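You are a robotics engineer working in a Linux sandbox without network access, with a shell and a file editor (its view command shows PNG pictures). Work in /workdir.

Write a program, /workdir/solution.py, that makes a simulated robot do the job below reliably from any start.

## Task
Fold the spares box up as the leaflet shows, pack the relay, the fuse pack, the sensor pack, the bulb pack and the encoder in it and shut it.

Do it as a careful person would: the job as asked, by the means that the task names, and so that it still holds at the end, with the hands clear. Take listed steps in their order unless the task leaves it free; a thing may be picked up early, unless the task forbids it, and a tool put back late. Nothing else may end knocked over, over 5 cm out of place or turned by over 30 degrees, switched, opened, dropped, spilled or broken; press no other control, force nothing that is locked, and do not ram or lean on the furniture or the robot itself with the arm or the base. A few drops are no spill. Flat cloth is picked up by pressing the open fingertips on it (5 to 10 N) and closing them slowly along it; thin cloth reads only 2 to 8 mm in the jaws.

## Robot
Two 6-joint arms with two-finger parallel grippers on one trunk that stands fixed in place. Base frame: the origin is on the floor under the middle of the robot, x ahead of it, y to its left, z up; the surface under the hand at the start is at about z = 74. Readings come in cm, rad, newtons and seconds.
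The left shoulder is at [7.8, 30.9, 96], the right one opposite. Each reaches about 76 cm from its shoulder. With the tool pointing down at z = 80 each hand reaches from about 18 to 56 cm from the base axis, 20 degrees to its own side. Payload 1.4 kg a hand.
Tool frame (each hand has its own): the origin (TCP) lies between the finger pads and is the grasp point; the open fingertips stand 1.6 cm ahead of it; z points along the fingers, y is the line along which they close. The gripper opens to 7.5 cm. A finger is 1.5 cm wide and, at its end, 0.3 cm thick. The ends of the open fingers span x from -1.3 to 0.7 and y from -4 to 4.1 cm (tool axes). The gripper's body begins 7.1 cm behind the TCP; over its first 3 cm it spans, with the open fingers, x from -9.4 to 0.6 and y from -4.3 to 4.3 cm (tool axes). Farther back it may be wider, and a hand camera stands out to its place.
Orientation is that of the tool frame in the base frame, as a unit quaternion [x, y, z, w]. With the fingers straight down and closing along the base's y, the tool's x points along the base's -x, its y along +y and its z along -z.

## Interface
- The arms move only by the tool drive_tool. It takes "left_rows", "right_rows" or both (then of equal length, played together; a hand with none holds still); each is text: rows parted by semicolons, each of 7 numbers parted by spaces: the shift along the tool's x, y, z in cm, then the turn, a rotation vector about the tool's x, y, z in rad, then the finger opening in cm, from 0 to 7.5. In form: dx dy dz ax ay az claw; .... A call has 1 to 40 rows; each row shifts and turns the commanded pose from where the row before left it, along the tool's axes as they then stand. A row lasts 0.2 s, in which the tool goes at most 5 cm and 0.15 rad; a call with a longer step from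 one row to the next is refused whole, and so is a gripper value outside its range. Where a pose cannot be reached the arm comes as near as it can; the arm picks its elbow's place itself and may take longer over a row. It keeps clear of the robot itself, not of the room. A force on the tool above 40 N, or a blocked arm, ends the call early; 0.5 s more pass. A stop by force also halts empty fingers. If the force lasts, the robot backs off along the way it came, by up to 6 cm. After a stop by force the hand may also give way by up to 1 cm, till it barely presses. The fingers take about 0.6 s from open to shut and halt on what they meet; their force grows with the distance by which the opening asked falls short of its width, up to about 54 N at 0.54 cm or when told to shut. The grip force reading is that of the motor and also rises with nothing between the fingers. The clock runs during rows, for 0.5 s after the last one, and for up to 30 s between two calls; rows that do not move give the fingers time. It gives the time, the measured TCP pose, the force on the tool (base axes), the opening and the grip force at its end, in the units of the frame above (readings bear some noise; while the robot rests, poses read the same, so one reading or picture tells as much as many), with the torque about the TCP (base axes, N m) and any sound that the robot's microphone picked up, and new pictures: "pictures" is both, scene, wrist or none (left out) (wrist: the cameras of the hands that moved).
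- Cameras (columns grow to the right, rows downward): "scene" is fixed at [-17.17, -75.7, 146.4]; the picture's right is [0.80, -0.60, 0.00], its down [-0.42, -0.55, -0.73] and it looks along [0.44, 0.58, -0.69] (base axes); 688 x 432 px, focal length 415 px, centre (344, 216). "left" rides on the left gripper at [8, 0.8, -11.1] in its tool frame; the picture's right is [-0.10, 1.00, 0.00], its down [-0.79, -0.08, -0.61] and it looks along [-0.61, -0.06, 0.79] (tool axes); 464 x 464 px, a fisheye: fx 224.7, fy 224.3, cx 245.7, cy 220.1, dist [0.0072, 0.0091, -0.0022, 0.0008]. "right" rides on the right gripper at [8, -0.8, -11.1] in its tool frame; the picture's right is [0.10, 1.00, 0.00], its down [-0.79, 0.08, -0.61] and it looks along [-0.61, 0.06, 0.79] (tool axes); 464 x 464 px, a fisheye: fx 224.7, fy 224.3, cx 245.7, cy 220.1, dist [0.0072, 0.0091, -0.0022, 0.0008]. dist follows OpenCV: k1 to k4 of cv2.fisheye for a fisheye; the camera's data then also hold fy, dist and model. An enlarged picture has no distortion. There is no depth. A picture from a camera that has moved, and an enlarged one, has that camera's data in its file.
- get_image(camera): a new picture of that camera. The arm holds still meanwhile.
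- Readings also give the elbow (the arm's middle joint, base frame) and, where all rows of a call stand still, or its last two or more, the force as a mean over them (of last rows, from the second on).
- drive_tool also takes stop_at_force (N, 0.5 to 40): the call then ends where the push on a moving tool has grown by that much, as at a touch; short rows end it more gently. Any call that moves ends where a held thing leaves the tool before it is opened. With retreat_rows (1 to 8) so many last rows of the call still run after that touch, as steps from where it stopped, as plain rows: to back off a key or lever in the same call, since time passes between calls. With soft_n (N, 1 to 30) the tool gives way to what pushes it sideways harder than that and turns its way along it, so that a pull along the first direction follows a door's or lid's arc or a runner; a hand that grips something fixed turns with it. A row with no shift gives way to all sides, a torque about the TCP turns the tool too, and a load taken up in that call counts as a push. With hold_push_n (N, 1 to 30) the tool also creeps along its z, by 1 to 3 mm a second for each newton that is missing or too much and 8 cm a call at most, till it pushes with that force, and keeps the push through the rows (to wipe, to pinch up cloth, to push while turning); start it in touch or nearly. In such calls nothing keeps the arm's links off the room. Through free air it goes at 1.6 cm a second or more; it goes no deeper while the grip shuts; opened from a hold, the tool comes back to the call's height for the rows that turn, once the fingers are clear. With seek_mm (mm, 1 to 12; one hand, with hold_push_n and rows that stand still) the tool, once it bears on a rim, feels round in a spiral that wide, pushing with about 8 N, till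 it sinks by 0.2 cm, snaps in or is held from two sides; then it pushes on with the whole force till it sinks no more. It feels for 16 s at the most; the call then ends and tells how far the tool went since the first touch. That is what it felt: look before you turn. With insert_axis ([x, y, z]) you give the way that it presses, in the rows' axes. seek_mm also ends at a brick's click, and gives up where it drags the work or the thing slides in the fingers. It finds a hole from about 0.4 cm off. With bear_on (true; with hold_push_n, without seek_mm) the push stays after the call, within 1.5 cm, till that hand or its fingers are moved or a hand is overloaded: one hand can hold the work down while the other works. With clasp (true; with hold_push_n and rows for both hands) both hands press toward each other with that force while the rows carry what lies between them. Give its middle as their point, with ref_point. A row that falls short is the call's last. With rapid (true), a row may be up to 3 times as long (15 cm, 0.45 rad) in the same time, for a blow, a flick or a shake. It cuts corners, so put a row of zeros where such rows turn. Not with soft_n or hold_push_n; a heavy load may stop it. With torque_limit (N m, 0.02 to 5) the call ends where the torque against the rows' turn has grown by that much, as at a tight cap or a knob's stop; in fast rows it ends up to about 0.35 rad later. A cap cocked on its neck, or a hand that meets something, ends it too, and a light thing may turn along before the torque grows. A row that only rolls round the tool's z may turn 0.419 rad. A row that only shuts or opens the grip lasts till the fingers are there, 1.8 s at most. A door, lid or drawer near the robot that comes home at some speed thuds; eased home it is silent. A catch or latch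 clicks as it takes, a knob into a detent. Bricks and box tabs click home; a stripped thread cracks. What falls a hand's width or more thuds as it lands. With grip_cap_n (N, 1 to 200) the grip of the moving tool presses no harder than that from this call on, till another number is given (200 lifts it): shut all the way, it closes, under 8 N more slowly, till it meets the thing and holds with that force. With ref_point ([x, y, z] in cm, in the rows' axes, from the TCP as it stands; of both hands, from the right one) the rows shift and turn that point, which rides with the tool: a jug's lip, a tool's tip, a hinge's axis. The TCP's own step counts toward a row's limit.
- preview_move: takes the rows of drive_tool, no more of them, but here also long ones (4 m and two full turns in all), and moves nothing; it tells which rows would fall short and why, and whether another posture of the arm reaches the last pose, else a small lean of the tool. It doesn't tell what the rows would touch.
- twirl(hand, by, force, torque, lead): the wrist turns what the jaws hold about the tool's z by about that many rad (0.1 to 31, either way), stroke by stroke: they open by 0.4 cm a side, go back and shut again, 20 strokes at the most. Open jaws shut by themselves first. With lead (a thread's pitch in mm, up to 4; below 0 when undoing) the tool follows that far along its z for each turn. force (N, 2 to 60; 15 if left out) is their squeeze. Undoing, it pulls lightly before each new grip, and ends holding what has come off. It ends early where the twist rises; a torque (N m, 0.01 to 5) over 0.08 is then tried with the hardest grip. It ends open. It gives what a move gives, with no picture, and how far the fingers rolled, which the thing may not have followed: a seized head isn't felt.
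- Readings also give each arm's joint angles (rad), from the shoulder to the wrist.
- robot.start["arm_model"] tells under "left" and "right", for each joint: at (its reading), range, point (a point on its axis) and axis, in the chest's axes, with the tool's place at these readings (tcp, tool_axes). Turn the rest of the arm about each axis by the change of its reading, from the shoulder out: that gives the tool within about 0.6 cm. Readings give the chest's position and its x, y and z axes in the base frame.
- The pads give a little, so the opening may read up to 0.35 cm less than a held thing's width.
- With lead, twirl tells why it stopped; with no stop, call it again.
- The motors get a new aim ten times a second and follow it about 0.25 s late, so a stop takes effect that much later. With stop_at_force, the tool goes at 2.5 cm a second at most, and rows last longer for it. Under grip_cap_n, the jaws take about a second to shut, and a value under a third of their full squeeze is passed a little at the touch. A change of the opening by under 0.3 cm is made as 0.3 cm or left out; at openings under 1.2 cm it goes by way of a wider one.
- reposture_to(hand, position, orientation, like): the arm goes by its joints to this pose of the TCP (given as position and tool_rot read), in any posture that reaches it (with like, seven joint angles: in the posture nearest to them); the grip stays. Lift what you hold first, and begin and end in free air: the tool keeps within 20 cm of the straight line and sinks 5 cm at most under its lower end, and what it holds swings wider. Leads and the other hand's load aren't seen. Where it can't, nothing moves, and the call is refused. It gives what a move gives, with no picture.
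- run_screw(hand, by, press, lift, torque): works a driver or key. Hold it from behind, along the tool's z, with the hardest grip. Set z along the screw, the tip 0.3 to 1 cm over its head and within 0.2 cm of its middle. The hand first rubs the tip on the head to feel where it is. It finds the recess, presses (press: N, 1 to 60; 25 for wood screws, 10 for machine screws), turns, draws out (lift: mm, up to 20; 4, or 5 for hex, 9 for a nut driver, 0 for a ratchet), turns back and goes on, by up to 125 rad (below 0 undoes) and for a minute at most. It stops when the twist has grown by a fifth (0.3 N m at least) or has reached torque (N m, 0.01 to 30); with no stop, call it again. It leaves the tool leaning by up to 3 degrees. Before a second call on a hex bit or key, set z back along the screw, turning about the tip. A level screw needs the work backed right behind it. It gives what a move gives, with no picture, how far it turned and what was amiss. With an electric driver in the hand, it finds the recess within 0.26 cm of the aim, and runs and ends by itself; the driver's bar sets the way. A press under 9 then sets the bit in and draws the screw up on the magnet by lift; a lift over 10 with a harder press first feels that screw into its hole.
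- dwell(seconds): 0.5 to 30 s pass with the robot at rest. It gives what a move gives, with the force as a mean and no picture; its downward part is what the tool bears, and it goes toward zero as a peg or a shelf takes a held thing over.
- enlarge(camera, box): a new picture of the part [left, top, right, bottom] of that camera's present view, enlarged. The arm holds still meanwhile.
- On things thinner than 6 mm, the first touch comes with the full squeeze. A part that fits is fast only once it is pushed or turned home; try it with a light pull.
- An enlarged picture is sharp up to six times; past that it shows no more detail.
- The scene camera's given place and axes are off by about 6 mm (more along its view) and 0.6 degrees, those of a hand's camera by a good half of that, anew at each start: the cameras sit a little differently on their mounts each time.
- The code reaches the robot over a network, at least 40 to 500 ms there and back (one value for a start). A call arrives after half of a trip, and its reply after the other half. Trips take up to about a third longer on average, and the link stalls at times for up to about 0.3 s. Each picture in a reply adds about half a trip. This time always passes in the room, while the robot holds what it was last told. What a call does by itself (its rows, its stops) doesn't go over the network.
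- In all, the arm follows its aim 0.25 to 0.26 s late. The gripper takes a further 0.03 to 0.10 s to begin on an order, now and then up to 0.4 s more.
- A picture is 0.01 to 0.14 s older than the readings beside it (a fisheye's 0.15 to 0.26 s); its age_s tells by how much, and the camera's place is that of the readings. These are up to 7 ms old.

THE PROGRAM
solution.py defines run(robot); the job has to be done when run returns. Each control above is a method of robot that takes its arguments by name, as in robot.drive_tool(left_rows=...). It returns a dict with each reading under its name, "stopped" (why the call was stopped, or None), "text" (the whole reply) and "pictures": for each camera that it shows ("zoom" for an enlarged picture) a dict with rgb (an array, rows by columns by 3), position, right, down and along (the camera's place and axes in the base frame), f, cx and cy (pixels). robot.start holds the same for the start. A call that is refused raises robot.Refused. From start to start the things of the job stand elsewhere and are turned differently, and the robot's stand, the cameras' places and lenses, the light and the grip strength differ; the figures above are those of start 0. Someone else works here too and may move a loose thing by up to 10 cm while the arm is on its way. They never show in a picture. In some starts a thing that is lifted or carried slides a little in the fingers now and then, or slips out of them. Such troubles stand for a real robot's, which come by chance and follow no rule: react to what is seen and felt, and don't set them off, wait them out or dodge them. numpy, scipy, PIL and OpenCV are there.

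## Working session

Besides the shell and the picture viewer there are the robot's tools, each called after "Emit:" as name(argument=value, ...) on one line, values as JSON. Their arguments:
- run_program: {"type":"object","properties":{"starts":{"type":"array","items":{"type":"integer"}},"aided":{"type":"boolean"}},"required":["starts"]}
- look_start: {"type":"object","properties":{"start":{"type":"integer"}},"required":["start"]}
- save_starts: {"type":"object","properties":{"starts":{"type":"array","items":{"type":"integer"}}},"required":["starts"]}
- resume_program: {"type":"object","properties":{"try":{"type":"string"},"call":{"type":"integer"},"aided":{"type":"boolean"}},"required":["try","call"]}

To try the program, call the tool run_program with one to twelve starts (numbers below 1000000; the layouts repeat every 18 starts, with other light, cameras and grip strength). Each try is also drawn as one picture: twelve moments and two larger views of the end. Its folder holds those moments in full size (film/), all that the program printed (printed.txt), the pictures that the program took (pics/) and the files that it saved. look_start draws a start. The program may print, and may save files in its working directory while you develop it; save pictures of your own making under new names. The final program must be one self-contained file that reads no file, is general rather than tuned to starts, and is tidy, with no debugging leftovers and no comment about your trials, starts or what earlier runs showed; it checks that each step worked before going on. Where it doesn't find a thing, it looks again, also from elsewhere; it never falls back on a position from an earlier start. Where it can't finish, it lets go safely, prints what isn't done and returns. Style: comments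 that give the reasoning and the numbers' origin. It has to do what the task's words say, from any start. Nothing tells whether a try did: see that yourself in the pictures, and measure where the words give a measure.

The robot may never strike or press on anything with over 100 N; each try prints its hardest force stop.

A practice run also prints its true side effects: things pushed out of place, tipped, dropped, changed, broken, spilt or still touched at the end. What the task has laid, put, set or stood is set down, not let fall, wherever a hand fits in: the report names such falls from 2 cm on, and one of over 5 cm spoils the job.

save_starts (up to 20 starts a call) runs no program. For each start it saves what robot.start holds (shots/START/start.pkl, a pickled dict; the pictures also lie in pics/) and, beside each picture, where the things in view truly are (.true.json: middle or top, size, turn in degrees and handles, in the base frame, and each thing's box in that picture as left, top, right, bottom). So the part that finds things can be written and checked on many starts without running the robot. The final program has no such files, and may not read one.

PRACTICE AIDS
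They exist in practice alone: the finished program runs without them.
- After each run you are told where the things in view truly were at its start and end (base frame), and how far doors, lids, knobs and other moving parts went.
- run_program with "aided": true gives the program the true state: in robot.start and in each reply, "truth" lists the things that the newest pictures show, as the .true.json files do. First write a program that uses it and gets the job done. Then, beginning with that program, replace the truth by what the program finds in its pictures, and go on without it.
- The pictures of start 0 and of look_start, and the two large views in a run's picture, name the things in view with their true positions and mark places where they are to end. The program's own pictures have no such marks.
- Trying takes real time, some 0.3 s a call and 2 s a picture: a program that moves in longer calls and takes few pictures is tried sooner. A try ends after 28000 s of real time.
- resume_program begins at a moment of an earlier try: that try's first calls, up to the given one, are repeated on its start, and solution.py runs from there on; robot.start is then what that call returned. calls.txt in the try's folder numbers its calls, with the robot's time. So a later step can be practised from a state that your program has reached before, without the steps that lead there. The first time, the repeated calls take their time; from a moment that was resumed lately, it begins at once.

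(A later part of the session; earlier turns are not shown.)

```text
truly, parts that move: spares box right front ear turns from 90 (shut) to 0 (open) degrees: -0 at the start, -10.4 to 161.3 on the way, 89.6 at the end; spares box right side turns from 90 (shut) to 0 (open) degrees: 0 at the start, 0 to 139.5 on the way, 89.6 at the end; spares box front wall turns from 90 (shut) to 0 (open) degrees: -0 at the start, -0.3 to 91.6 on the way, 89.5 at the end; spares box wall top turns from 90 (shut) to 0 (open) degrees: -0 at the start, -0 to 97.3 on the way, 80.1 at the end; spares box inner wall turns from 90 (shut) to 0 (open) degrees: 0 at the start, -0.6 to 116.7 on the way, 98.9 at the end; spares box right back ear turns from 90 (shut) to 0 (open) degrees: 0 at the start, -10.4 to 152.8 on the way, 89.4 at the end; spares box back wall turns from 90 (shut) to 0 (open) degrees: -0 at the start, -1.1 to 87.2 on the way, 87.2 at the end; spares box right lid wing turns from 90 (shut) to 0 (open) degrees: 0 at the start, 0 to 147.2 on the way, 87.8 at the end
ALL DONE 2

start 4: the program ran to its end; ended at 739 s after 307 calls; force stops 1, the hardest at 40 N; side effects: none; picture: runs/053_start4/film.png
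truly, at the start (base frame, cm): spares box middle [48.2, -28.6, 74.1], turned 163.0 degrees; relay middle [28.7, -5.5, 75.1], turned -143.0 degrees; spares box inside top [48.2, -28.7, 74.3], turned 163.0 degrees; fuse pack middle [43.2, 1.3, 74.9], turned -2.0 degrees; sensor pack middle [51.6, -0.4, 75.1], turned -1.0 degrees; bulb pack middle [60.1, -6.6, 75.0], turned -58.0 degrees; encoder middle [33.5, 5.2, 75.2], turned -160.0 degrees; processor fan middle [35.1, 16.0, 74.7], turned -90.0 degrees; spares box right side middle [36.7, -25.1, 74.1], turned to 0.0 degrees (shut 90.0, open 0.0); spares box right back ear middle [33.7, -35.2, 74.1], turned to 0.0 degrees (shut 90.0, open 0.0); processor middle [46.1, 13.2, 76.0], turned -90.0 degrees; spares box right front ear middle [39.8, -14.8, 74.1], turned to -0.0 degrees (shut 90.0, open 0.0); heat sink middle [35.1, 27.0, 75.5], turned -90.0 degrees; red memory module middle [45.4, 24.2, 76.4], turned -90.0 degrees; spares box back wall middle [45.2, -38.7, 74.1], turned to -0.0 degrees (shut 90.0, open 0.0); spares box right lid wing middle [31.7, -45.5, 74.1], turned to 0.0 degrees (shut 90.0, open 0.0)
truly, at the end (base frame, cm): spares box middle [39.8, -40.0, 74.2], turned -87.0 degrees; relay middle [30.0, -57.0, 75.1], turned 131.0 degrees; spares box inside top [40.0, -40.0, 74.3], turned -87.0 degrees; fuse pack middle [28.4, 24.8, 74.9], turned -93.0 degrees; sensor pack middle [51.6, -0.4, 75.1], turned -1.0 degrees; encoder middle [33.5, 5.2, 75.2], turned -160.0 degrees; spares box right front ear middle [29.7, -50.8, 76.5], turned to -0.6 degrees (shut 90.0, open 0.0); heat sink middle [35.1, 27.0, 75.5], turned -90.0 degrees; spares box inner wall middle [23.9, -40.9, 74.3], turned to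 0.3 degrees (shut 90.0, open 0.0); spares box wall top middle [26.5, -40.8, 74.2], turned to 0.6 degrees (shut 90.0, open 0.0); spares box right side middle [40.4, -50.1, 76.5], turned to 77.4 degrees (shut 90.0, open 0.0); spares box front wall middle [29.3, -40.6, 74.2], turned to 0.5 degrees (shut 90.0, open 0.0); test plate middle [46.6, 47.5, 75.5], turned -90.0 degrees; spares box left front ear middle [31.4, -33.3, 77.0], turned to 86.7 degrees (shut 90.0, open 0.0); red memory module middle [45.4, 24.2, 76.4], turned -90.0 degrees; red memory module middle [49.4, 24.2, 76.4], turned -90.0 degrees
truly, parts that move: spares box right side turns from 90 (shut) to 0 (open) degrees: 0 at the start, 0 to 140.2 on the way, 77.4 at the end; spares box right back ear turns from 90 (shut) to 0 (open) degrees: 0 at the start, -11.9 to 148 on the way, 87.9 at the end; spares box right front ear turns from 90 (shut) to 0 (open) degrees: -0 at the start, -11.9 to -0 on the way, -0.6 at the end; spares box back wall turns from 90 (shut) to 0 (open) degrees: -0 at the start, -1.6 to 6.7 on the way, -0.1 at the end; spares box right lid wing turns from 90 (shut) to 0 (open) degrees: 0 at the start, 0 to 0.3 on the way, 0.2 at the end; spares box front wall turns from 90 (shut) to 0 (open) degrees: -0 at the start, -0 to 1.4 on the way, 0.5 at the end; spares box wall top turns from 90 (shut) to 0 (open) degrees: -0 at the start, -0 to 0.6 on the way, 0.6 at the end; spares box inner wall turns from 90 (shut) to 0 (open) degrees: 0 at the start, 0 to 0.3 on the way, 0.3 at the end
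FAILED Failed("the box can't be made out")

start 7: the program ran to its end; ended at 1911 s after 751 calls; force stops 1, the hardest at 40 N; side effects: none; picture: runs/053_start7/film.png
truly, at the start (base frame, cm): spares box middle [31.1, -15.5, 74.1], turned 151.0 degrees; relay middle [19.9, 14.6, 75.1], turned 97.0 degrees; spares box inside top [31.1, -15.6, 74.3], turned 151.0 degrees; fuse pack middle [25.3, 15.9, 74.9], turned -90.0 degrees; sensor pack middle [35.5, 14.5, 75.1], turned -55.0 degrees; bulb pack middle [42.6, 5.8, 75.0], turned -102.0 degrees; encoder middle [49.5, 2.0, 75.2], turned 91.0 degrees; processor middle [36.1, 23.2, 76.0], turned -90.0 degrees; coin cell middle [42.1, 23.2, 76.0], turned -90.0 degrees; spares box left side middle [41.7, -21.3, 74.1], turned to 0.0 degrees (shut 90.0, open 0.0); purple licence dongle middle [47.8, 23.2, 76.9], turned -90.0 degrees; processor fan middle [25.1, 26.0, 74.7], turned -90.0 degrees; red memory module middle [35.4, 34.2, 76.4], turned -90.0 degrees; spares box front wall middle [36.3, -6.2, 74.1], turned to -0.0 degrees (shut 90.0, open 0.0); spares box back wall middle [26.0, -24.7, 74.1], turned to -0.0 degrees (shut 90.0, open 0.0); red memory module middle [39.4, 34.2, 76.4], turned -90.0 degrees
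truly, at the end (base frame, cm): spares box middle [36.3, -15.0, 74.1], turned -177.0 degrees; relay middle [36.0, -21.0, 75.4], turned 91.0 degrees; spares box inside top [36.3, -15.2, 74.3], turned -177.0 degrees; fuse pack middle [35.8, -12.8, 75.2], turned -88.0 degrees; sensor pack middle [31.0, -12.8, 75.4], turned -88.0 degrees; bulb pack middle [40.9, -11.2, 75.3], turned -87.0 degrees; encoder middle [31.3, -20.5, 75.5], turned 80.0 degrees; test plate middle [36.6, 57.5, 75.5], turned -90.0 degrees; parts holder middle [41.6, 31.0, 75.3], turned -90.0 degrees; processor fan middle [25.1, 26.0, 74.7], turned -90.0 degrees; processor middle [36.1, 23.2, 76.0], turned -90.0 degrees; spares box right back ear middle [29.7, -23.2, 76.6], turned to 89.4 degrees (shut 90.0, open 0.0); spares box back wall middle [36.7, -23.3, 76.6], turned to 87.3 degrees (shut 90.0, open 0.0); leaflet middle [66.0, 57.5, 87.3], turned -90.0 degrees
truly, parts that move: spares box left side turns from 90 (shut) to 0 (open) degrees: 0 at the start, 0 to 138.5 on the way, 89.5 at the end; spares box front wall turns from 90 (shut) to 0 (open) degrees: -0 at the start, -0.2 to 90.6 on the way, 89.4 at the end; spares box back wall turns from 90 (shut) to 0 (open) degrees: -0 at the start, -1.1 to 90.5 on the way, 87.3 at the end; spares box left front ear turns from 90 (shut) to 0 (open) degrees: -0 at the start, -8.4 to 145.5 on the way, 89.6 at the end; spares box left back ear turns from 90 (shut) to 0 (open) degrees: 0 at the start, -8.3 to 151.5 on the way, 89.9 at the end; spares box wall top turns from 90 (shut) to 0 (open) degrees: -0 at the start, -0 to 98.9 on the way, 83.2 at the end; spares box inner wall turns from 90 (shut) to 0 (open) degrees: -0 at the start, -0.1 to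 109.5 on the way, 95.9 at the end; spares box right side turns from 90 (shut) to 0 (open) degrees: 0 at the start, 0 to 142.6 on the way, 89.5 at the end
ALL DONE 2

start 8: the program ran to its end; ended at 1550 s after 715 calls; force stops 3, the hardest at 40 N; side effects: none; picture: runs/053_start8/film.png
truly, at the start (base frame, cm): spares box middle [35.7, -8.8, 74.1], turned -158.0 degrees; relay middle [23.9, 14.4, 75.1], turned 60.0 degrees; spares box inside top [35.7, -9.0, 74.3], turned -158.0 degrees; fuse pack middle [25.3, 21.1, 74.9], turned 144.0 degrees; sensor pack middle [33.7, 18.4, 75.1], turned 169.0 degrees; bulb pack middle [64.8, 15.5, 75.0], turned 2.0 degrees; encoder middle [56.6, 14.1, 75.2], turned -169.0 degrees; spares box front wall middle [31.7, 1.0, 74.1], turned to -0.0 degrees (shut 90.0, open 0.0); spares box right front ear middle [20.5, -3.4, 74.1], turned to -0.0 degrees (shut 90.0, open 0.0); spares box wall top middle [30.6, 3.5, 74.1], turned to -0.0 degrees (shut 90.0, open 0.0); spares box inner wall middle [29.6, 6.0, 74.1], turned to 0.0 degrees (shut 90.0, open 0.0); spares box right side middle [24.5, -13.4, 74.1], turned to 0.0 degrees (shut 90.0, open 0.0); processor fan middle [30.1, 31.0, 74.7], turned -90.0 degrees; processor middle [41.1, 28.2, 76.0], turned -90.0 degrees; spares box left front ear middle [42.8, 5.7, 74.1], turned to -0.0 degrees (shut 90.0, open 0.0); red memory module middle [40.4, 39.2, 76.4], turned -90.0 degrees
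truly, at the end (base frame, cm): spares box middle [40.5, -11.1, 74.1], turned 166.0 degrees; relay middle [45.9, -8.3, 75.4], turned 77.0 degrees; spares box inside top [40.5, -11.2, 74.3], turned 166.0 degrees; fuse pack middle [39.2, -15.4, 75.2], turned -105.0 degrees; sensor pack middle [36.0, -7.3, 75.4], turned 79.0 degrees; bulb pack middle [40.7, -7.5, 75.3], turned -102.0 degrees; encoder middle [34.4, -14.5, 75.5], turned 148.0 degrees; heat sink middle [30.1, 42.0, 75.5], turned -90.0 degrees; red memory module middle [40.4, 39.2, 76.4], turned -90.0 degrees; red memory module middle [44.4, 39.2, 76.4], turned -90.0 degrees; yellow power module middle [48.4, 39.2, 76.6], turned 0.0 degrees; processor middle [41.1, 28.2, 76.0], turned -90.0 degrees; blue graphics card middle [52.4, 39.2, 77.7], turned 180.0 degrees; parts holder middle [46.6, 36.0, 75.3], turned -90.0 degrees; coin cell middle [47.1, 28.2, 76.0], turned -90.0 degrees; test plate middle [41.6, 62.5, 75.5], turned -90.0 degrees
truly, parts that move: spares box front wall turns from 90 (shut) to 0 (open) degrees: -0 at the start, -0.3 to 90.6 on the way, 89.4 at the end; spares box right front ear turns from 90 (shut) to 0 (open) degrees: -0 at the start, -3.2 to 164.8 on the way, 89.6 at the end; spares box wall top turns from 90 (shut) to 0 (open) degrees: -0 at the start, -0 to 98.1 on the way, 84.2 at the end; spares box inner wall turns from 90 (shut) to 0 (open) degrees: 0 at the start, -0.2 to 109.7 on the way, 94.9 at the end; spares box right side turns from 90 (shut) to 0 (open) degrees: 0 at the start, 0 to 136 on the way, 89.6 at the end; spares box left front ear turns from 90 (shut) to 0 (open) degrees: -0 at the start, -4.8 to 143.3 on the way, 89.6 at the end; spares box left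 side turns from 90 (shut) to 0 (open) degrees: 0 at the start, 0 to 136.8 on the way, 90.4 at the end; spares box back wall turns from 90 (shut) to 0 (open) degrees: -0 at the start, -2.5 to 87.2 on the way, 87.2 at the end
ALL DONE 2

start 9: the program ran to its end; ended at 1876 s after 826 calls; force stops 0; side effects: none; picture: runs/053_start9/film.png
truly, at the start (base frame, cm): spares box middle [45.8, -9.4, 74.1], turned 157.0 degrees; relay middle [65.9, 4.5, 75.1], turned -47.0 degrees; spares box inside top [45.7, -9.6, 74.3], turned 157.0 degrees; fuse pack middle [39.6, 20.5, 74.9], turned 161.0 degrees; sensor pack middle [52.5, 16.9, 75.1], turned -106.0 degrees; bulb pack middle [61.1, 20.3, 75.0], turned -158.0 degrees; encoder middle [76.1, 13.2, 75.2], turned -155.0 degrees; spares box lid flap middle [34.0, -37.3, 74.1], turned to 0.0 degrees (shut 90.0, open 0.0); processor fan middle [40.1, 31.0, 74.7], turned -90.0 degrees; spares box right front ear middle [38.8, 5.2, 74.1], turned to -0.0 degrees (shut 90.0, open 0.0); processor middle [51.1, 28.2, 76.0], turned -90.0 degrees; spares box left lid wing middle [47.8, -33.0, 74.1], turned to 0.0 degrees (shut 90.0, open 0.0); spares box lid middle [37.7, -28.4, 74.1], turned to 0.0 degrees (shut 90.0, open 0.0); heat sink middle [40.1, 42.0, 75.5], turned -90.0 degrees; coin cell middle [57.1, 28.2, 76.0], turned -90.0 degrees; red memory module middle [50.4, 39.2, 76.4], turned -90.0 degrees
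truly, at the end (base frame, cm): spares box middle [44.0, -3.3, 74.1], turned 167.0 degrees; heat sink middle [40.1, 42.0, 75.5], turned -90.0 degrees; processor fan middle [40.1, 31.0, 74.7], turned -90.0 degrees; red memory module middle [50.4, 39.2, 76.4], turned -90.0 degrees; red memory module middle [54.4, 39.2, 76.4], turned -90.0 degrees; processor middle [51.1, 28.2, 76.0], turned -90.0 degrees; yellow power module middle [58.4, 39.2, 76.6], turned 0.0 degrees; parts holder middle [56.6, 36.0, 75.3], turned -90.0 degrees; test plate middle [51.6, 62.5, 75.5], turned -90.0 degrees; blue graphics card middle [62.4, 39.2, 77.7], turned 180.0 degrees; coin cell middle [57.1, 28.2, 76.0], turned -90.0 degrees
truly, parts that move: spares box lid flap turns from 90 (shut) to 0 (open) degrees: 0 at the start, 0 to 143.8 on the way, 88.6 at the end; spares box right front ear turns from 90 (shut) to 0 (open) degrees: -0 at the start, -6.2 to 152.3 on the way, 89.6 at the end; spares box left lid wing turns from 90 (shut) to 0 (open) degrees: 0 at the start, 0 to 150.2 on the way, 89.2 at the end; spares box lid turns from 90 (shut) to 0 (open) degrees: 0 at the start, -1.1 to 92.5 on the way, 90.6 at the end; spares box right lid wing turns from 90 (shut) to 0 (open) degrees: 0 at the start, 0 to 141.5 on the way, 87.7 at the end; spares box back wall turns from 90 (shut) to 0 (open) degrees: -0 at the start, -0.8 to 90.5 on the way, 87.2 at the end; spares box left back ear turns from 90 (shut) to 0 (open) degrees: 0 at the start, -8.2 to 153.5 on the way, 89.3 at the end; spares box left side turns from 90 (shut) to 0 (open) degrees: 0 at the start, 0 to 138.5 on the way, 89.6 at the end
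ALL DONE 2

start 10: the program ran to its end; ended at 1825 s after 809 calls; force stops 0; side effects: none; picture: runs/053_start10/film.png
truly, at the start (base frame, cm): spares box middle [49.5, -7.0, 74.1], turned 172.0 degrees; relay middle [29.2, 10.0, 75.1], turned 120.0 degrees; spares box inside top [49.5, -7.2, 74.3], turned 172.0 degrees; fuse pack middle [39.2, 20.4, 74.9], turned -155.0 degrees; sensor pack middle [31.1, 2.4, 75.1], turned -98.0 degrees; bulb pack middle [22.6, 20.7, 75.0], turned -130.0 degrees; encoder middle [55.8, 18.1, 75.2], turned -101.0 degrees; spares box right side middle [37.5, -5.4, 74.1], turned to 0.0 degrees (shut 90.0, open 0.0); spares box right back ear middle [36.1, -15.8, 74.1], turned to 0.0 degrees (shut 90.0, open 0.0); spares box right front ear middle [39.0, 5.3, 74.1], turned to -0.0 degrees (shut 90.0, open 0.0); processor middle [41.1, 28.2, 76.0], turned -90.0 degrees; processor fan middle [30.1, 31.0, 74.7], turned -90.0 degrees; spares box right lid wing middle [35.7, -26.3, 74.1], turned to 0.0 degrees (shut 90.0, open 0.0); coin cell middle [47.1, 28.2, 76.0], turned -90.0 degrees; red memory module middle [40.4, 39.2, 76.4], turned -90.0 degrees; spares box back wall middle [48.1, -17.5, 74.1], turned to -0.0 degrees (shut 90.0, open 0.0)
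truly, at the end (base frame, cm): spares box middle [39.7, -5.6, 74.1], turned 180.0 degrees; red memory module middle [40.4, 39.2, 76.4], turned -90.0 degrees; red memory module middle [44.4, 39.2, 76.4], turned -90.0 degrees; processor fan middle [30.1, 31.0, 74.7], turned -90.0 degrees; yellow power module middle [48.4, 39.2, 76.6], turned 0.0 degrees; processor middle [41.1, 28.2, 76.0], turned -90.0 degrees; blue graphics card middle [52.4, 39.2, 77.7], turned 180.0 degrees; parts holder middle [46.6, 36.0, 75.3], turned -90.0 degrees; coin cell middle [47.1, 28.2, 76.0], turned -90.0 degrees; purple licence dongle middle [52.8, 28.2, 76.9], turned -90.0 degrees; test plate middle [41.6, 62.5, 75.5], turned -90.0 degrees
truly, parts that move: spares box right side turns from 90 (shut) to 0 (open) degrees: 0 at the start, 0 to 136.4 on the way, 89.6 at the end; spares box right back ear turns from 90 (shut) to 0 (open) degrees: 0 at the start, -3.9 to 142.3 on the way, 89.4 at the end; spares box right front ear turns from 90 (shut) to 0 (open) degrees: -0 at the start, -3.9 to 153.4 on the way, 89.6 at the end; spares box right lid wing turns from 90 (shut) to 0 (open) degrees: 0 at the start, 0 to 148.9 on the way, 88.4 at the end; spares box back wall turns from 90 (shut) to 0 (open) degrees: -0 at the start, -1.1 to 90.5 on the way, 87.2 at the end; spares box front wall turns from 90 (shut) to 0 (open) degrees: -0 at the start, -0.2 to 90.6 on the way, 89.4 at the end; spares box wall top turns from 90 (shut) to 0 (open) degrees: -0 at the start, -0 to 98.5 on the way, 85.2 at the end; spares box inner wall turns from 90 (shut) to 0 (open) degrees: 0 at the start, -1.4 to 105.5 on the way, 93.9 at the end
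ALL DONE 2
```

```bash
cd /workdir; for s in 11 13 14 15 23 0 2 4 7 8 9 10; do echo "== $s: $(grep -E "FAILED|=====" runs/053_start$s/log.txt | sed -E 's/===== (\w+ \w+ ?\w*).*/[\1]/; s/ +FAILED //; s/; the commanded.*//' | cut -c1-70 | tr '\n' ';' | sed 's/\[finding the blank\];//')"; done
```

```text
== 11: [folding the sides];[turning the ears];[raising the front];[folding the lid];the flap does not stay up;the flap does not stay up;the right wing does not stay up;[raising the lid];[packing the items];the encoder has met something on its way down;a finger has landed on the encoder;a finger has landed on the encoder;a finger has landed on the encoder;[shutting the lid];
== 13: [folding the sides];[turning the ears];the fuse pack is not in the fingers;[raising the front];[folding the lid];the right wing does not stay up;[raising the lid];[packing the items];the sensor pack does not lie in the box;the bulb pack does not lie in the box;the bulb pack has been moved;a finger has landed on the bulb pack;[shutting the lid];
== 14: [folding the sides];[turning the ears];a finger has landed on the bulb pack;[raising the front];[folding the lid];the right wing does not stay up;the right wing does not stay up;[raising the lid];[packing the items];[shutting the lid];
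== 15: [folding the sides];[turning the ears];the sensor pack has been moved;the right front ear does not stay in;[raising the front];the inner wall does not go down;[folding the lid];[raising the lid];[packing the items];the sensor pack does not lie in the box;[shutting the lid];the right hand was stopped at the back;the lid does not stay shut;the lid does not go down;
== 23: [folding the sides];[turning the ears];[raising the front];[folding the lid];[raising the lid];[packing the items];the bulb pack is not in the fingers;[shutting the lid];the lid does not stay shut;
== 0: [folding the sides];[turning the ears];[raising the front];[folding the lid];the left wing does not stay up;[raising the lid];[packing the items];[shutting the lid];
== 2: [folding the sides];the right side does not stay up;[turning the ears];[raising the front];the front wall springs open;the inner wall does not go down;the inner wall does not go down;the inner wall does not go down;the left hand was stopped at the front;the left hand was stopped at the front;the inner wall does not go down;[folding the lid];the box or an item has been moved;[raising the lid];[packing the items];[shutting the lid];
== 4: [folding the sides];[turning the ears];the box can't be made out;
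== 7: [folding the sides];[turning the ears];[raising the front];[folding the lid];[raising the lid];[packing the items];[shutting the lid];the lid does not stay shut;the lid does not go down;the lid does not go down;
== 8: [folding the sides];[turning the ears];[raising the front];[folding the lid];the right wing does not stay up;[raising the lid];[packing the items];[shutting the lid];
== 9: [folding the sides];[turning the ears];[raising the front];the front wall springs open;[folding the lid];the box or an item has been moved;the right wing does not stay up;the right wing does not stay up;the right wing does not stay up;[raising the lid];[packing the items];the relay has been moved;[shutting the lid];the lid's flap does not go in;
== 10: [folding the sides];[turning the ears];[raising the front];[folding the lid];[raising the lid];[packing the items];a finger has landed on the sensor pack;[shutting the lid];the lid's flap does not go in;
```

```bash
cd /workdir && sed -n '/===== raising the lid/,$p' runs/053_start14/log.txt | sed -E "s/ (Rfe|Lfe|Rbe|Lbe|front|top|inner|Rtab|Ltab)=[-0-9/?]*//g; s/cpu0\.[0-9]//; s/ +/ /g" | grep -v -E "SOUND|seen off|width|put off" | cut -c1-230 | tail -42
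```

```text
===== shutting the lid
('Shut', 2.5, -42, 'right', -1, 15) ('Press', (0, -7.82, 4.85), 'left', 30, -16, -45) cost 5.2
 look[754 1684s] l ok d [ 0.41 -0.56 -0.1 ] 0.5 at [ 39.3 -19.1] 174 true (40.5, -18.9, 74.1, 174.0, 0) back=18/18? flap=79/79 Rside=91/89? Rwing=87/86 Lside=91/89 Lwing=90/88? 
 holder at [ 0.35 -8.01 4.51]
 look[758 1690s] r ok d [-0.4 0.5 -0.07] -0.8 at [ 39.6 -19.6] 173 true (40.5, -18.9, 74.1, 174.0, 0) back=18/18? flap=79/79 Rside=91/89 Rwing=87/86 Lside=92/89 Lwing=90/88? 
 up: in [-6.22 -0.25 20.89] out [-0.83 -0.2 15.7 ] tilt -44.0 op 7.49 g0 F [ 5 -4 1]
 [764] taken
 T[764 1700s] (40.5, -18.9, 74.1, 174.0, 0) flap=79 lid=10 Rwing=86 Rside=89 Lside=89
 goal 20 at 20 lag -0.4 off [ 0.29 -0.43 0.03] fw -0.5 op 7.5 g0
 goal 38 at 38 lag 0.1 off [ 0.14 -0.04 0.19] fw -0.4 op 7.5 g0
 goal 51 at 51 lag 0.0 off [ 0.11 -0.19 0.19] fw -0.3 op 7.5 g0
 look[771 1712s] r ok d [ 0.16 -0.05 0.13] 0.0 at [ 39.5 -19.5] 174 true (40.5, -19.0, 74.1, 174.0, 0) back=90/18? lid=50/50 flap=80/79 Rside=90/89 Rwing=87/86 Lside=92/89? Lwing=90/88 
 goal 60 at 60 lag -0.2 off [ 0.36 -0.28 -0.03] fw -0.2 op 7.5 g0
 goal 69 at 69 lag -0.1 off [ 0.36 -0.19 -0.02] fw -0.3 op 7.5 g0
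 look[774 1716s] r ok d [ 0.02 -0. 0.02] -0.1 at [ 39.5 -19.5] 173 true (40.5, -19.0, 74.1, 174.0, 0) back=90/18? lid=68/68 flap=80/79 Rside=89/89 Rwing=87/87 Lside=92/89? Lwing=90/88 
 look[778 1721s] r ok d [-0.15 -0.01 0. ] 0.0 at [ 39.6 -19.5] 173 true (40.5, -19.0, 74.1, 174.0, 0) back=90/18? lid=68/67 flap=80/79 Rside=89/89 Rwing=87/87 Lside=92/89? Lwing=90/88 cpu1.0
 tilted: in [-17.07 -0.1 7.6 ] out [-9.68 -0.13 8.79] tilt 9.2 op 7.49 g0 F [2 2 1]
 [781] taken
 T[781 1724s] (40.5, -19.0, 74.1, 174.0, 0) flap=79 lid=68 Rwing=87 Rside=89 Lwing=88
 pushed 4.4: in [-15.27 0.15 7.24] out [-9.75 0.14 8.26] tilt 10.5 op 5.62 g1 F [2 3 0]
 [783] taken
 T[783 1726s] (40.5, -19.0, 74.1, 174.0, 0) flap=91 lid=71 Rwing=87 Rside=89 Lwing=88
 lowered: in [-15. 0. 4.78] out [-10.61 0.02 5.82] tilt 13.3 op 4.52 g2 F [-4 -3 1]
 [785] taken
 T[785 1728s] (40.5, -19.0, 74.1, 174.0, 0) flap=97 lid=87 Rwing=88 Rside=89 Lwing=88
 pressed 2: in [-17.19 -0.33 6.26] out [-10. -0.38 5.27] tilt -7.7 op 7.26 g0 F [3 3 1]
 [788] taken
 T[788 1731s] (40.5, -17.8, 74.1, 173.0, 0) flap=90 lid=90 Rwing=88 Rside=89
 pressed 2: in [-17.25 -0.34 6. ] out [-10.06 -0.38 4.96] tilt -8.1 op 7.26 g0 F [0 0 4]
 [790] taken
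 T[790 1733s] (40.5, -17.8, 74.1, 173.0, 0) flap=89 lid=91 Rwing=88 Rside=89
 pressed 7: in [-17.58 -0.46 5.67] out [-10.4 -0.46 4.56] tilt -8.8 op 7.26 g1 F [ 0 -1 6]
 [792] taken
 T[792 1734s] (40.5, -17.8, 74.1, 173.0, 0) flap=88 lid=92 Rwing=88 Rside=90
 pressed 12: in [-17.58 -0.54 5.57] out [-10.4 -0.54 4.45] tilt -8.8 op 7.26 g0 F [ 1 0 10]
 [794] taken
 T[794 1736s] (40.5, -17.8, 74.1, 173.0, 0) flap=88 lid=92 Rwing=88 Rside=90
 look[798 1752s] r ok d [ 0.02 -1.36 0.02] -0.7 at [ 39.8 -18.2] 173 true (40.5, -17.8, 74.1, 173.0, 0) back=90/18? lid=90/92 flap=80/88 Rside=90/90 Rwing=87/88 Lside=93/89? Lwing=90/88? cpu2.8
CK 798 s8 1752s
 cpu 8
ALL DONE
END 1758s
```

View /workdir/runs/053_start14/film.png

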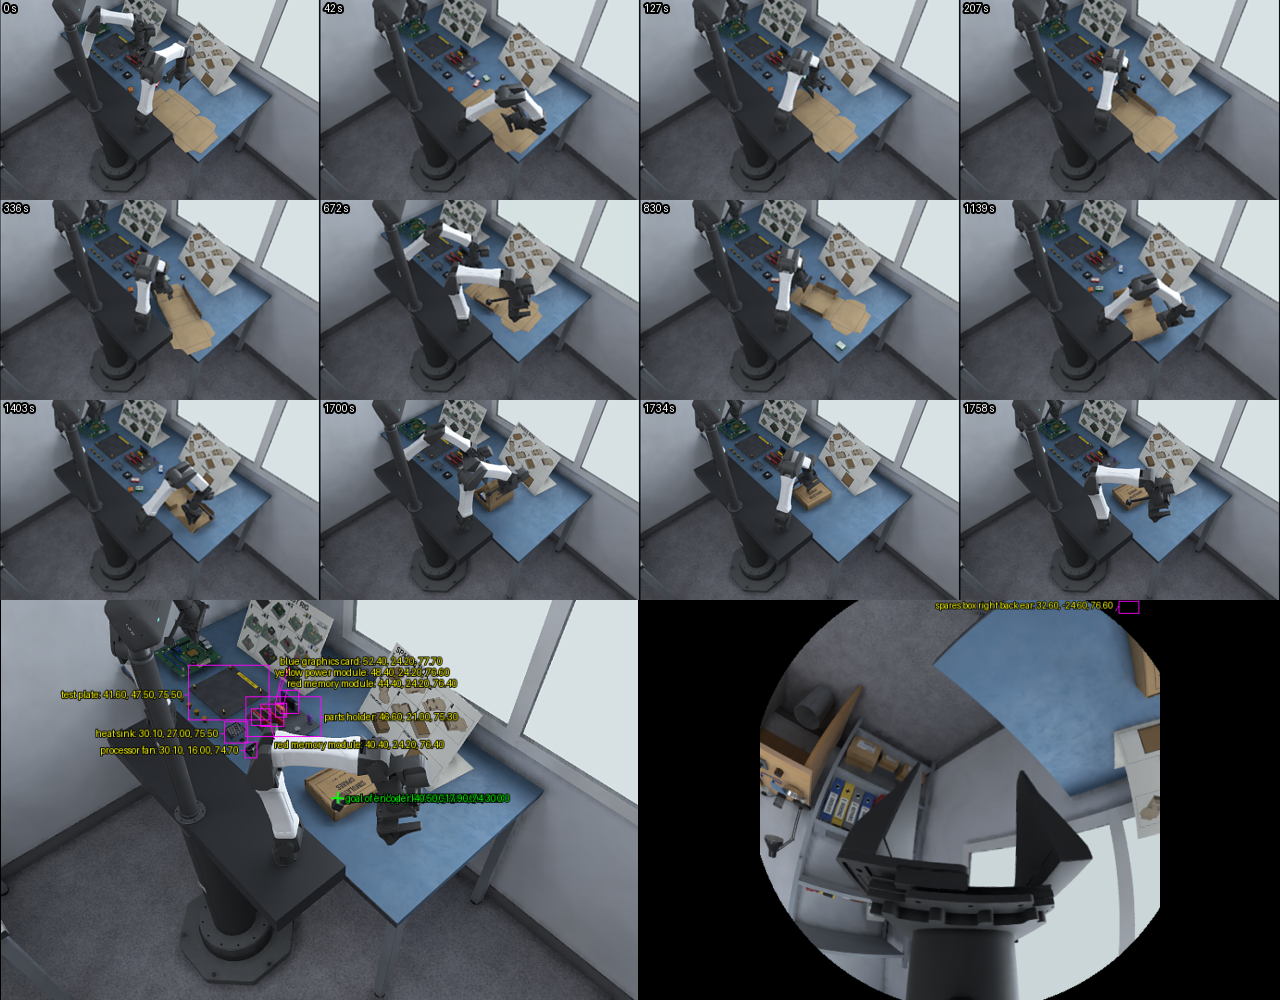

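```bash
cd /workdir && sed -n '/===== turning the ears/,$p' runs/053_start4/log.txt | sed -E "s/cpu0\.[0-9]//; s/ +/ /g; s/np.int64//g" | grep -v -E "SOUND|^ goal|\^\^" | cut -c1-250 | tail -60
```

```text
draw ('Hold', 'left side', 'right', -3, 1, 0, 0.0, 2.2, (0), 0) [ 33.5 -17.5] -145
 look[193 476s] r ok d [-0.46 -0.15 -0.11] -0.2 at [ 40.6 -24.9] -143 true (40.4, -27.1, 74.2, -146.0, 0) Rside=81/77 Rbe=88/88 Lside=82/80 Lfe=-1/-1 
 look[203 489s] r ok d [-0.27 0.05 -0.05] -0.4 at [ 33.5 -17.4] -146 true (33.9, -19.3, 74.2, -149.0, 0) Rside=81/77 Rbe=88/88 Lside=82/80 Lfe=-1/-1 
('Poke', 'left front ear', 'left', -30, 0, 1) ('Press', (4, 4, 0.15), 'right', 0, 0, 45) cost 3.0
 look[207 498s] r ok d [0.16 0.28 0.04] -0.1 at [ 33.5 -17.7] -146 true (33.9, -19.3, 74.2, -149.0, 0) Rside=79/77 Rbe=88/88 Lside=83/80 Lfe=-2/-1 
 holder at [3.96 4.05 0.09]
 look[211 503s] l ok d [ 0.15 -0.04 -0.07] 0.2 at [ 33.4 -17.8] -145 true (33.9, -19.3, 74.1, -149.0, 0) Rside=79/77 Rbe=88/88 Lside=82/80 
 look[226 538s] r ok d [-0.28 -0.35 0.09] 0.4 at [ 33.4 -17.3] -145 true (33.9, -19.3, 74.1, -149.0, 0) Rside=78/77 Rbe=88/88 Lside=74/71 Lfe=88/87 cpu1.5
('Poke', 'left back ear', 'right', 0, 0.66, 0.35) ('Press', (0, -10.5, 0.15), 'left', 15, -32, 90) cost 7.6
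 look[231 566s] l ok d [ 0.41 0.23 -0.16] -0.6 at [ 33.2 -17.8] -146 true (33.9, -19.3, 74.1, -149.0, 0) Rside=79/77? Rbe=89/88? Lside=74/71 Lfe=87/87 
 holder at [ 0.62 -11.86 -0.43]
 look[235 572s] r ok d [-0.39 0.17 0.17] 0.3 at [ 33.6 -17.7] -145 true (33.9, -19.2, 74.2, -149.0, 0) Rside=78/77 Rbe=88/88? Lside=74/71 Lfe=87/87 
 look[250 610s] r ok d [-0.12 -0.11 -0.07] -0.1 at [ 33.7 -17.5] -146 true (33.8, -19.3, 74.2, -149.0, 0) Rside=78/77 Rbe=89/88 Lside=74/71 Lfe=86/87 Lbe=97/95 cpu1.4
 plan: here None there 7.6 ('Poke', 'right front ear', 'left', -60, 0, 0.35)
carry fuse pack ('Carry', 'left', 0, 0, 3) [41.43 3.3 ] -> [26. 26.]
 seen off by [ 0.43 -0.09] -2 at [41.9 3.2] 0 true (43.2, 1.3, 74.9, -2.0, 0, '')
 width 2.96 tip [ 0.62 -0.08 -0.21]
 put off by [-0.03 0.81] at [25.2 26. ] 94 true (28.4, 24.8, 74.9, -93.0, 0, '')
draw ('Hold', 'left side', 'right', 0, 1, 0, 0.0, 2.2, (0), 0) [ 41. -17.5] -159
 look[268 652s] r ok d [ 0.06 -0.19 -0.05] -0.1 at [ 33.5 -17.4] -146 true (33.8, -19.3, 74.2, -149.0, 0) Rside=80/77 Rbe=89/88 Lside=74/71 Lfe=87/87 Lbe=97/95 
 look[276 663s] r ok d [ 0.36 -0.1 -0.14] 0.6 at [ 40.4 -17.7] -158 true (41.0, -19.5, 74.1, -162.0, 0) Rside=82/77 Rbe=89/88 Lside=76/81 Lfe=87/87 Lbe=97/95 
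('Poke', 'right front ear', 'left', -60, 0, 0.35) ('Press', (0, 10.5, 0.15), 'right', 0, 0, 0) cost 5.5
 [280] left hand out of reach, approached as far as the arm can: row 20 (row 20: the arm would meet the other arm; short by 0.6 cm and 0.017 rad)
 look[281 676s] r BAD d [0. 0. 0.] -0.0 at [ 40.4 -17.7] -158 true (43.4, -39.6, 74.9, -91.0, 4) back=0/7 Rside=82/77? Rbe=89/88 Lside=76/80 Lfe=87/87 Lbe=97/95 cpu1.1
 look[282 678s] l BAD d [0. 0. 0.] -0.0 at [ 40.4 -17.7] -158 true (43.4, -39.6, 74.9, -91.0, 4) back=0/7 Rside=82/77? Rbe=89/88 Lside=76/80 Lfe=87/87 Lbe=97/95 cpu1.1
 look[285 688s] r BAD d [0. 0. 0.] -0.0 at [ 40.4 -17.7] -158 true (39.8, -40.0, 74.2, -87.0, 0) Rside=82/77? Rbe=89/88 Lside=76/80 Lfe=87/87 Lbe=97/94 cpu1.0
 look[287 691s] r BAD d [0. 0. 0.] -0.0 at [ 40.4 -17.7] -158 true (39.8, -40.0, 74.2, -87.0, 0) Rside=82/77 Rbe=89/88 Lside=76/80 Lfe=87/87 Lbe=97/94 cpu1.3
 look[289 695s] r BAD d [0. 0. 0.] -0.0 at [ 40.4 -17.7] -158 true (39.8, -40.0, 74.2, -87.0, 0) Rside=82/77 Rbe=89/88 Lside=76/80 Lfe=87/87 Lbe=97/94 cpu1.2
 look[291 698s] r BAD d [0. 0. 0.] -0.0 at [ 40.4 -17.7] -158 true (39.8, -40.0, 74.2, -87.0, 0) Rside=82/77 Rbe=89/88 Lside=76/80 Lfe=87/87 Lbe=97/94 cpu3.6
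 FAILED the box can't be made out
 look[296 709s] r BAD d [0. 0. 0.] -0.0 at [ 40.4 -17.7] -158 true (39.8, -40.0, 74.2, -87.0, 0) Rside=82/77? Rbe=89/88 Lside=76/80 Lfe=87/87 Lbe=97/94 cpu3.2
 look[298 714s] r BAD d [0. 0. 0.] -0.0 at [ 40.4 -17.7] -158 true (39.8, -40.0, 74.2, -87.0, 0) Rside=82/77 Rbe=89/88 Lside=76/80 Lfe=87/87 Lbe=97/94 cpu3.3
 look[300 720s] r BAD d [0. 0. 0.] -0.0 at [ 40.4 -17.7] -158 true (39.8, -40.0, 74.2, -87.0, 0) Rside=82/77? Rbe=89/88 Lside=76/80 Lfe=87/87 Lbe=97/94 cpu3.3
 look[302 727s] r BAD d [0. 0. 0.] -0.0 at [ 40.4 -17.7] -158 true (39.8, -40.0, 74.2, -87.0, 0) Rside=82/77? Rbe=89/88? Lside=76/80 Lfe=87/87 Lbe=97/94 cpu4.7
 File "solution.py", line 1762, in both
 self.approach(holder, way)
 File "solution.py", line 1710, in approach
 self.notice(view) if view else self.inspect()
 File "solution.py", line 1611, in inspect
 raise Failed("the box can't be made out")
<run_path>.Failed: the box can't be made out

During handling of the above exception, another exception occurred:

Traceback (most recent call last):
 File "solution.py", line 2387, in run
 proceed(job,k,LAST);print('ALL DONE');builtins.print('ALL DONE',job.hands.clicks)
 File "solution.py", line 2378, in proceed
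 step()
 File "solution.py", line 1912, in fold_ears
 self.until(lambda: not todo(), once, lambda: self.inspect({n: (0, 95) for n in todo()}), 8)
 File "solution.py", line 1568, in until
 review()
 File "solution.py", line 1912, in <lambda>
 self.until(lambda: not todo(), once, lambda: self.inspect({n: (0, 95) for n in todo()}), 8)
 File "solution.py", line 1611, in inspect
 raise Failed("the box can't be made out")
<run_path>.Failed: the box can't be made out

END 738s
```

```bash
cd /workdir && sed -n '/look\[276/,/look\[282/p' runs/053_start4/log.txt | cut -c1-250; sed -n 274,284p runs/053_start4/calls.txt | cut -c1-200; ls runs/053_start4/film; cat src/b_arm.py
```

```text
  look[276 663s] r ok d [ 0.36 -0.1  -0.14] 0.6 at [ 40.4 -17.7] -158 true (41.0, -19.5, 74.1, -162.0, 0) Rside=82/77 Rbe=89/88 Lside=76/81 Lfe=87/87 Lbe=97/95 cpu0.5
('Poke', 'right front ear', 'left', -60, 0, 0.35) ('Press', (0, 10.5, 0.15), 'right', 0, 0, 0) cost 5.5
   [280] left hand out of reach, approached as far as the arm can: row 20 (row 20: the arm would meet the other arm; short by 0.6 cm and 0.017 rad)
  look[281 676s] r BAD d [0. 0. 0.] -0.0 at [ 40.4 -17.7] -158 true (43.4, -39.6, 74.9, -91.0, 4) back=0/7 Rside=82/77? Rbe=89/88 Lside=76/80 Lfe=87/87 Lbe=97/95 cpu1.1
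  look[282 678s] l BAD d [0. 0. 0.] -0.0 at [ 40.4 -17.7] -158 true (43.4, -39.6, 74.9, -91.0, 4) back=0/7 Rside=82/77? Rbe=89/88 Lside=76/80 Lfe=87/87 Lbe=97/95 cpu1.1
274 660.7 s drive_tool
275 661.9 s drive_tool
276 662.7 s drive_tool
277 665.9 s drive_tool
278 669.5 s drive_tool
279 670.6 s drive_tool
280 675.2 s drive_tool
281 676.1 s drive_tool
282 677.9 s drive_tool
283 683.9 s drive_tool
284 687.0 s drive_tool
00_0s.png
01_18s.png
02_61s.png
03_90s.png
04_132s.png
05_164s.png
06_238s.png
07_298s.png
08_418s.png
09_530s.png
10_697s.png
11_739s.png

# ---------------------------------------------------------------------------------------------------- the arms
TIP = np.array([0.0, 0.0, 1.6])        # middle of the fingertips' ends, in the tool frame
OPEN = 7.5
# Balls (x, y, z, radius; tool frame) that wrap a finger, with y counted from its pad, and the rest of the hand.
FINGER = np.array([[-.3, .15, .9, .6], [-.7, .5, -.9, 1.1], [-.7, 1, -3.4, 1.3], [-3.2, 1, -3.6, 1.3],
                   [-.8, 1.2, -6, 1.5], [-4.2, 1.2, -5.8, 1.5], [-8, 1.2, -5.6, 1.5]])
PALM = np.array([[-2, 2, -8.6, 2.7], [-2, -2, -8.6, 2.7], [-6.8, 2, -8.6, 2.7], [-6.8, -2, -8.6, 2.7],
                 [-4.4, 0, -13, 3.2], [-4.4, 0, -17, 3.4], [8.3, 1.2, -11.4, 1.9], [8.3, -1.2, -11.4, 1.9], [3.5, 0, -12.3, 1]])
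TIPS = 4                               # the first four balls are the fingers' ends, which are meant to touch things


class Arm:
    """Kinematics of one arm, both as its motors read and, after calibration, as it truly stands."""
    # Upper arm, forearm, wrist link, shoulder offset, the forearm's built-in bend and the TCP as seen from the
    # wrist's cross: all as they follow from the joint axes in robot.start["arm_model"].
    UPPER, FORE, LINK, OFFSET, BEND = 26.4, 25.22, 7.4, 2.0, 0.2403
    TCP = np.array([4.4, 0.0, 16.63])
    # N m per rad of each joint's servo: a push F needs the aim to lie J'F / stiffness beyond the contact.
    STIFFNESS = np.array([80.0, 80, 80, 10, 10, 10])
    LEAD = 12.5                        # the robot takes an arm that stays some 15 cm from its aim for blocked
    # Calibration: joint offsets, sag per cm of the hand's lever, shift and turn of the arm's foot and of the camera.
    # The spreads are what the robot's description allows (2 to 6 degrees at the hand, 3 mm at the camera).
    SPREAD = np.array([.04] * 6 + [0, 3e-4, 3e-4, 1.5e-3, 1e-3, 0] + [.3, .3, .5] + [.005] * 3 + [.35] * 3 + [.007] * 3) + 1e-9

    def __init__(self, start, hand):
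        model = start["arm_model"][hand]
        s = -1.0 if hand == "left" else 1.0
        self.sign, self.zero = np.array([s, 1, 1, 1, -s, s]), np.array([0, 0, 0, 0, np.pi / 2, 0])
        self.foot = np.array([*model["point"][0][:2], model["point"][1][2] + start["chest position"][2]])
        ends = np.array([self.joints(np.array(model["range"])[:, i]) for i in (0, 1)])
        self.low, self.high = ends.min(0), ends.max(0)
        self.mount = inv(self.read_pose(self.joints(start[hand + "_joint angles"]))) @ camera_pose(start["pictures"][hand])
        self.cal = np.zeros(24)

    def joints(self, reading):
        """The six real joints of a reading, whose third entry is always 0."""
        return (np.delete(np.asarray(reading, float), 2) - self.zero) * self.sign

    def chain(self, q):
        """The tool's pose, and a point and the axis of each joint."""
        q = np.moveaxis(np.asarray(q, float), -1, 0)[..., None]
        out, side = np.cos(q[0]) * X + np.sin(q[0]) * Y, np.cos(q[0]) * Y - np.sin(q[0]) * X
        way = lambda a: np.sin(a) * out + np.cos(a) * Z
        shoulder = self.foot + self.OFFSET * out
        elbow = shoulder + self.UPPER * way(q[1])
        wrist = elbow + self.FORE * way(q[1] + q[2] - self.BEND)
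        d, e = way(q[1] + q[2] + q[3]), way(q[1] + q[2] + q[3] + np.pi / 2)
        cross = wrist + self.LINK * d
        z, y = np.cos(q[4]) * d + np.sin(q[4]) * side, np.cos(q[4]) * side - np.sin(q[4]) * d
        R = np.stack([np.cos(q[5]) * e + np.sin(q[5]) * y, np.cos(q[5]) * y - np.sin(q[5]) * e, z], -1)
        return (pose(R, cross + R @ self.TCP), np.stack([self.foot + 0 * z, shoulder, elbow, wrist, cross, cross], -2),
                np.stack([Z + 0 * z, side, side, side, -e, z], -2))

    def read_pose(self, q):
        return self.chain(q)[0]

    def levers(self, q, point):
        """How far a point of the tool moves per rad of each joint."""
        T, points, axes = self.chain(q)
        return np.cross(axes, apply(T, point)[..., None, :] - points)

    def error(self, q):
        return self.cal[:6] + self.cal[6:12] * self.levers(q, PALM[4, :3])[..., 2]

    def shift(self):
        return placed(spin(self.cal[15:18]), self.foot + self.cal[12:15], self.foot)

    def true_pose(self, q):
        return self.shift() @ self.read_pose(q + self.error(q))

    def camera(self, q):
        return self.true_pose(q) @ self.mount @ pose(spin(self.cal[21:]), self.cal[18:21])

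    def solve(self, T):
        """The readings at which the tool truly stands at T (elbow up); out of reach, the elbow bends backward."""
        T = inv(self.shift()) @ T
        x, z = T[..., :3, 0], T[..., :3, 2]
        w = apply(T, -self.TCP) - self.foot
        yaw = np.arctan2(w[..., 1:2], w[..., :1])
        out, side = np.cos(yaw) * X + np.sin(yaw) * Y, np.cos(yaw) * Y - np.sin(yaw) * X
        dot = lambda a, b: (a * b).sum(-1, keepdims=True)
        swing, pitch = np.arcsin(np.clip(dot(z, side), -1, 1)), np.arctan2(dot(z, out), z[..., 2:]) % (2 * np.pi)
        d, e = np.sin(pitch) * out + np.cos(pitch) * Z, np.cos(pitch) * out - np.sin(pitch) * Z
        roll = np.arctan2(dot(x, np.cos(swing) * side - np.sin(swing) * d), dot(x, e))
        k = w - self.LINK * d - self.OFFSET * out
        c = (dot(k, k) - self.UPPER ** 2 - self.FORE ** 2) / (2 * self.UPPER * self.FORE)
        bend = np.where(c < 1, np.arccos(np.clip(c, -1, 1)), 1 - c)
        lift = np.arctan2(dot(k, out), k[..., 2:]) - np.arctan2(self.FORE * np.sin(bend), self.UPPER + self.FORE * np.cos(bend))
        q = np.concatenate([yaw, lift, bend + self.BEND, pitch - lift - bend - self.BEND, swing, roll], -1)
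        return q - self.error(q)

    def room(self, q):
        """Degrees left to the nearest joint stop; an elbow within 15 degrees of straight counts as at its stop."""
        return np.degrees(np.minimum(np.minimum(q - self.low, self.high - q).min(-1), q[..., 2] - self.BEND - .26))

    def give(self, q, force, point):
        """What to add to the aim so that this point of the tool pushes with this force, or as hard as LEAD allows."""
        levers = self.levers(q, point)
        lead = (levers * np.asarray(force)[..., None, :]).sum(-1) / 100 / self.STIFFNESS
        return lead / np.maximum(norm((levers * lead[..., None]).sum(-2)) / self.LEAD, 1)[..., None]

    def softness(self, q):
        """How far the aim lies from the fingertips for each newton that they push down with."""
        levers = self.levers(q, TIP)
        return norm((levers * levers[..., 2:] / 100 / self.STIFFNESS[:, None]).sum(-2))

    def balls(self, q, opening):
        """Centres and radii of balls that wrap the hand and the arm."""
        T, p, axes = self.chain(q + self.error(q))
        hand = np.vstack([np.stack([FINGER, FINGER * [1, -1, 1, 1]], 1).reshape(-1, 4), PALM])
        apart = np.r_[np.tile([.5, -.5], len(FINGER)), np.zeros(len(PALM))][:, None] * Y
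        local = hand[:, :3] + np.asarray(opening, float)[..., None, None] * apart
        shoulder, elbow, wrist, cross = (p[..., i, :] for i in range(1, 5))
        # The motor of the fifth joint stands out 6 cm along that joint's axis.
        arm = [cross + 6.3 * axes[..., 4, :], .4 * cross + .6 * wrist + 3.5 * axes[..., 4, :]]
        arm += [wrist + t * (elbow - wrist) for t in (0, .25, .5, .75, 1)] + [elbow + t * (shoulder - elbow) for t in (.3, .6)]
        centres = np.concatenate([apply(T[..., None, :, :], local), np.stack(arm, -2)], -2)
        return apply(self.shift(), centres), np.r_[hand[:, 3], 3.7, 3.2, 4, 4, 4, 4, 5, 4, 4]
```

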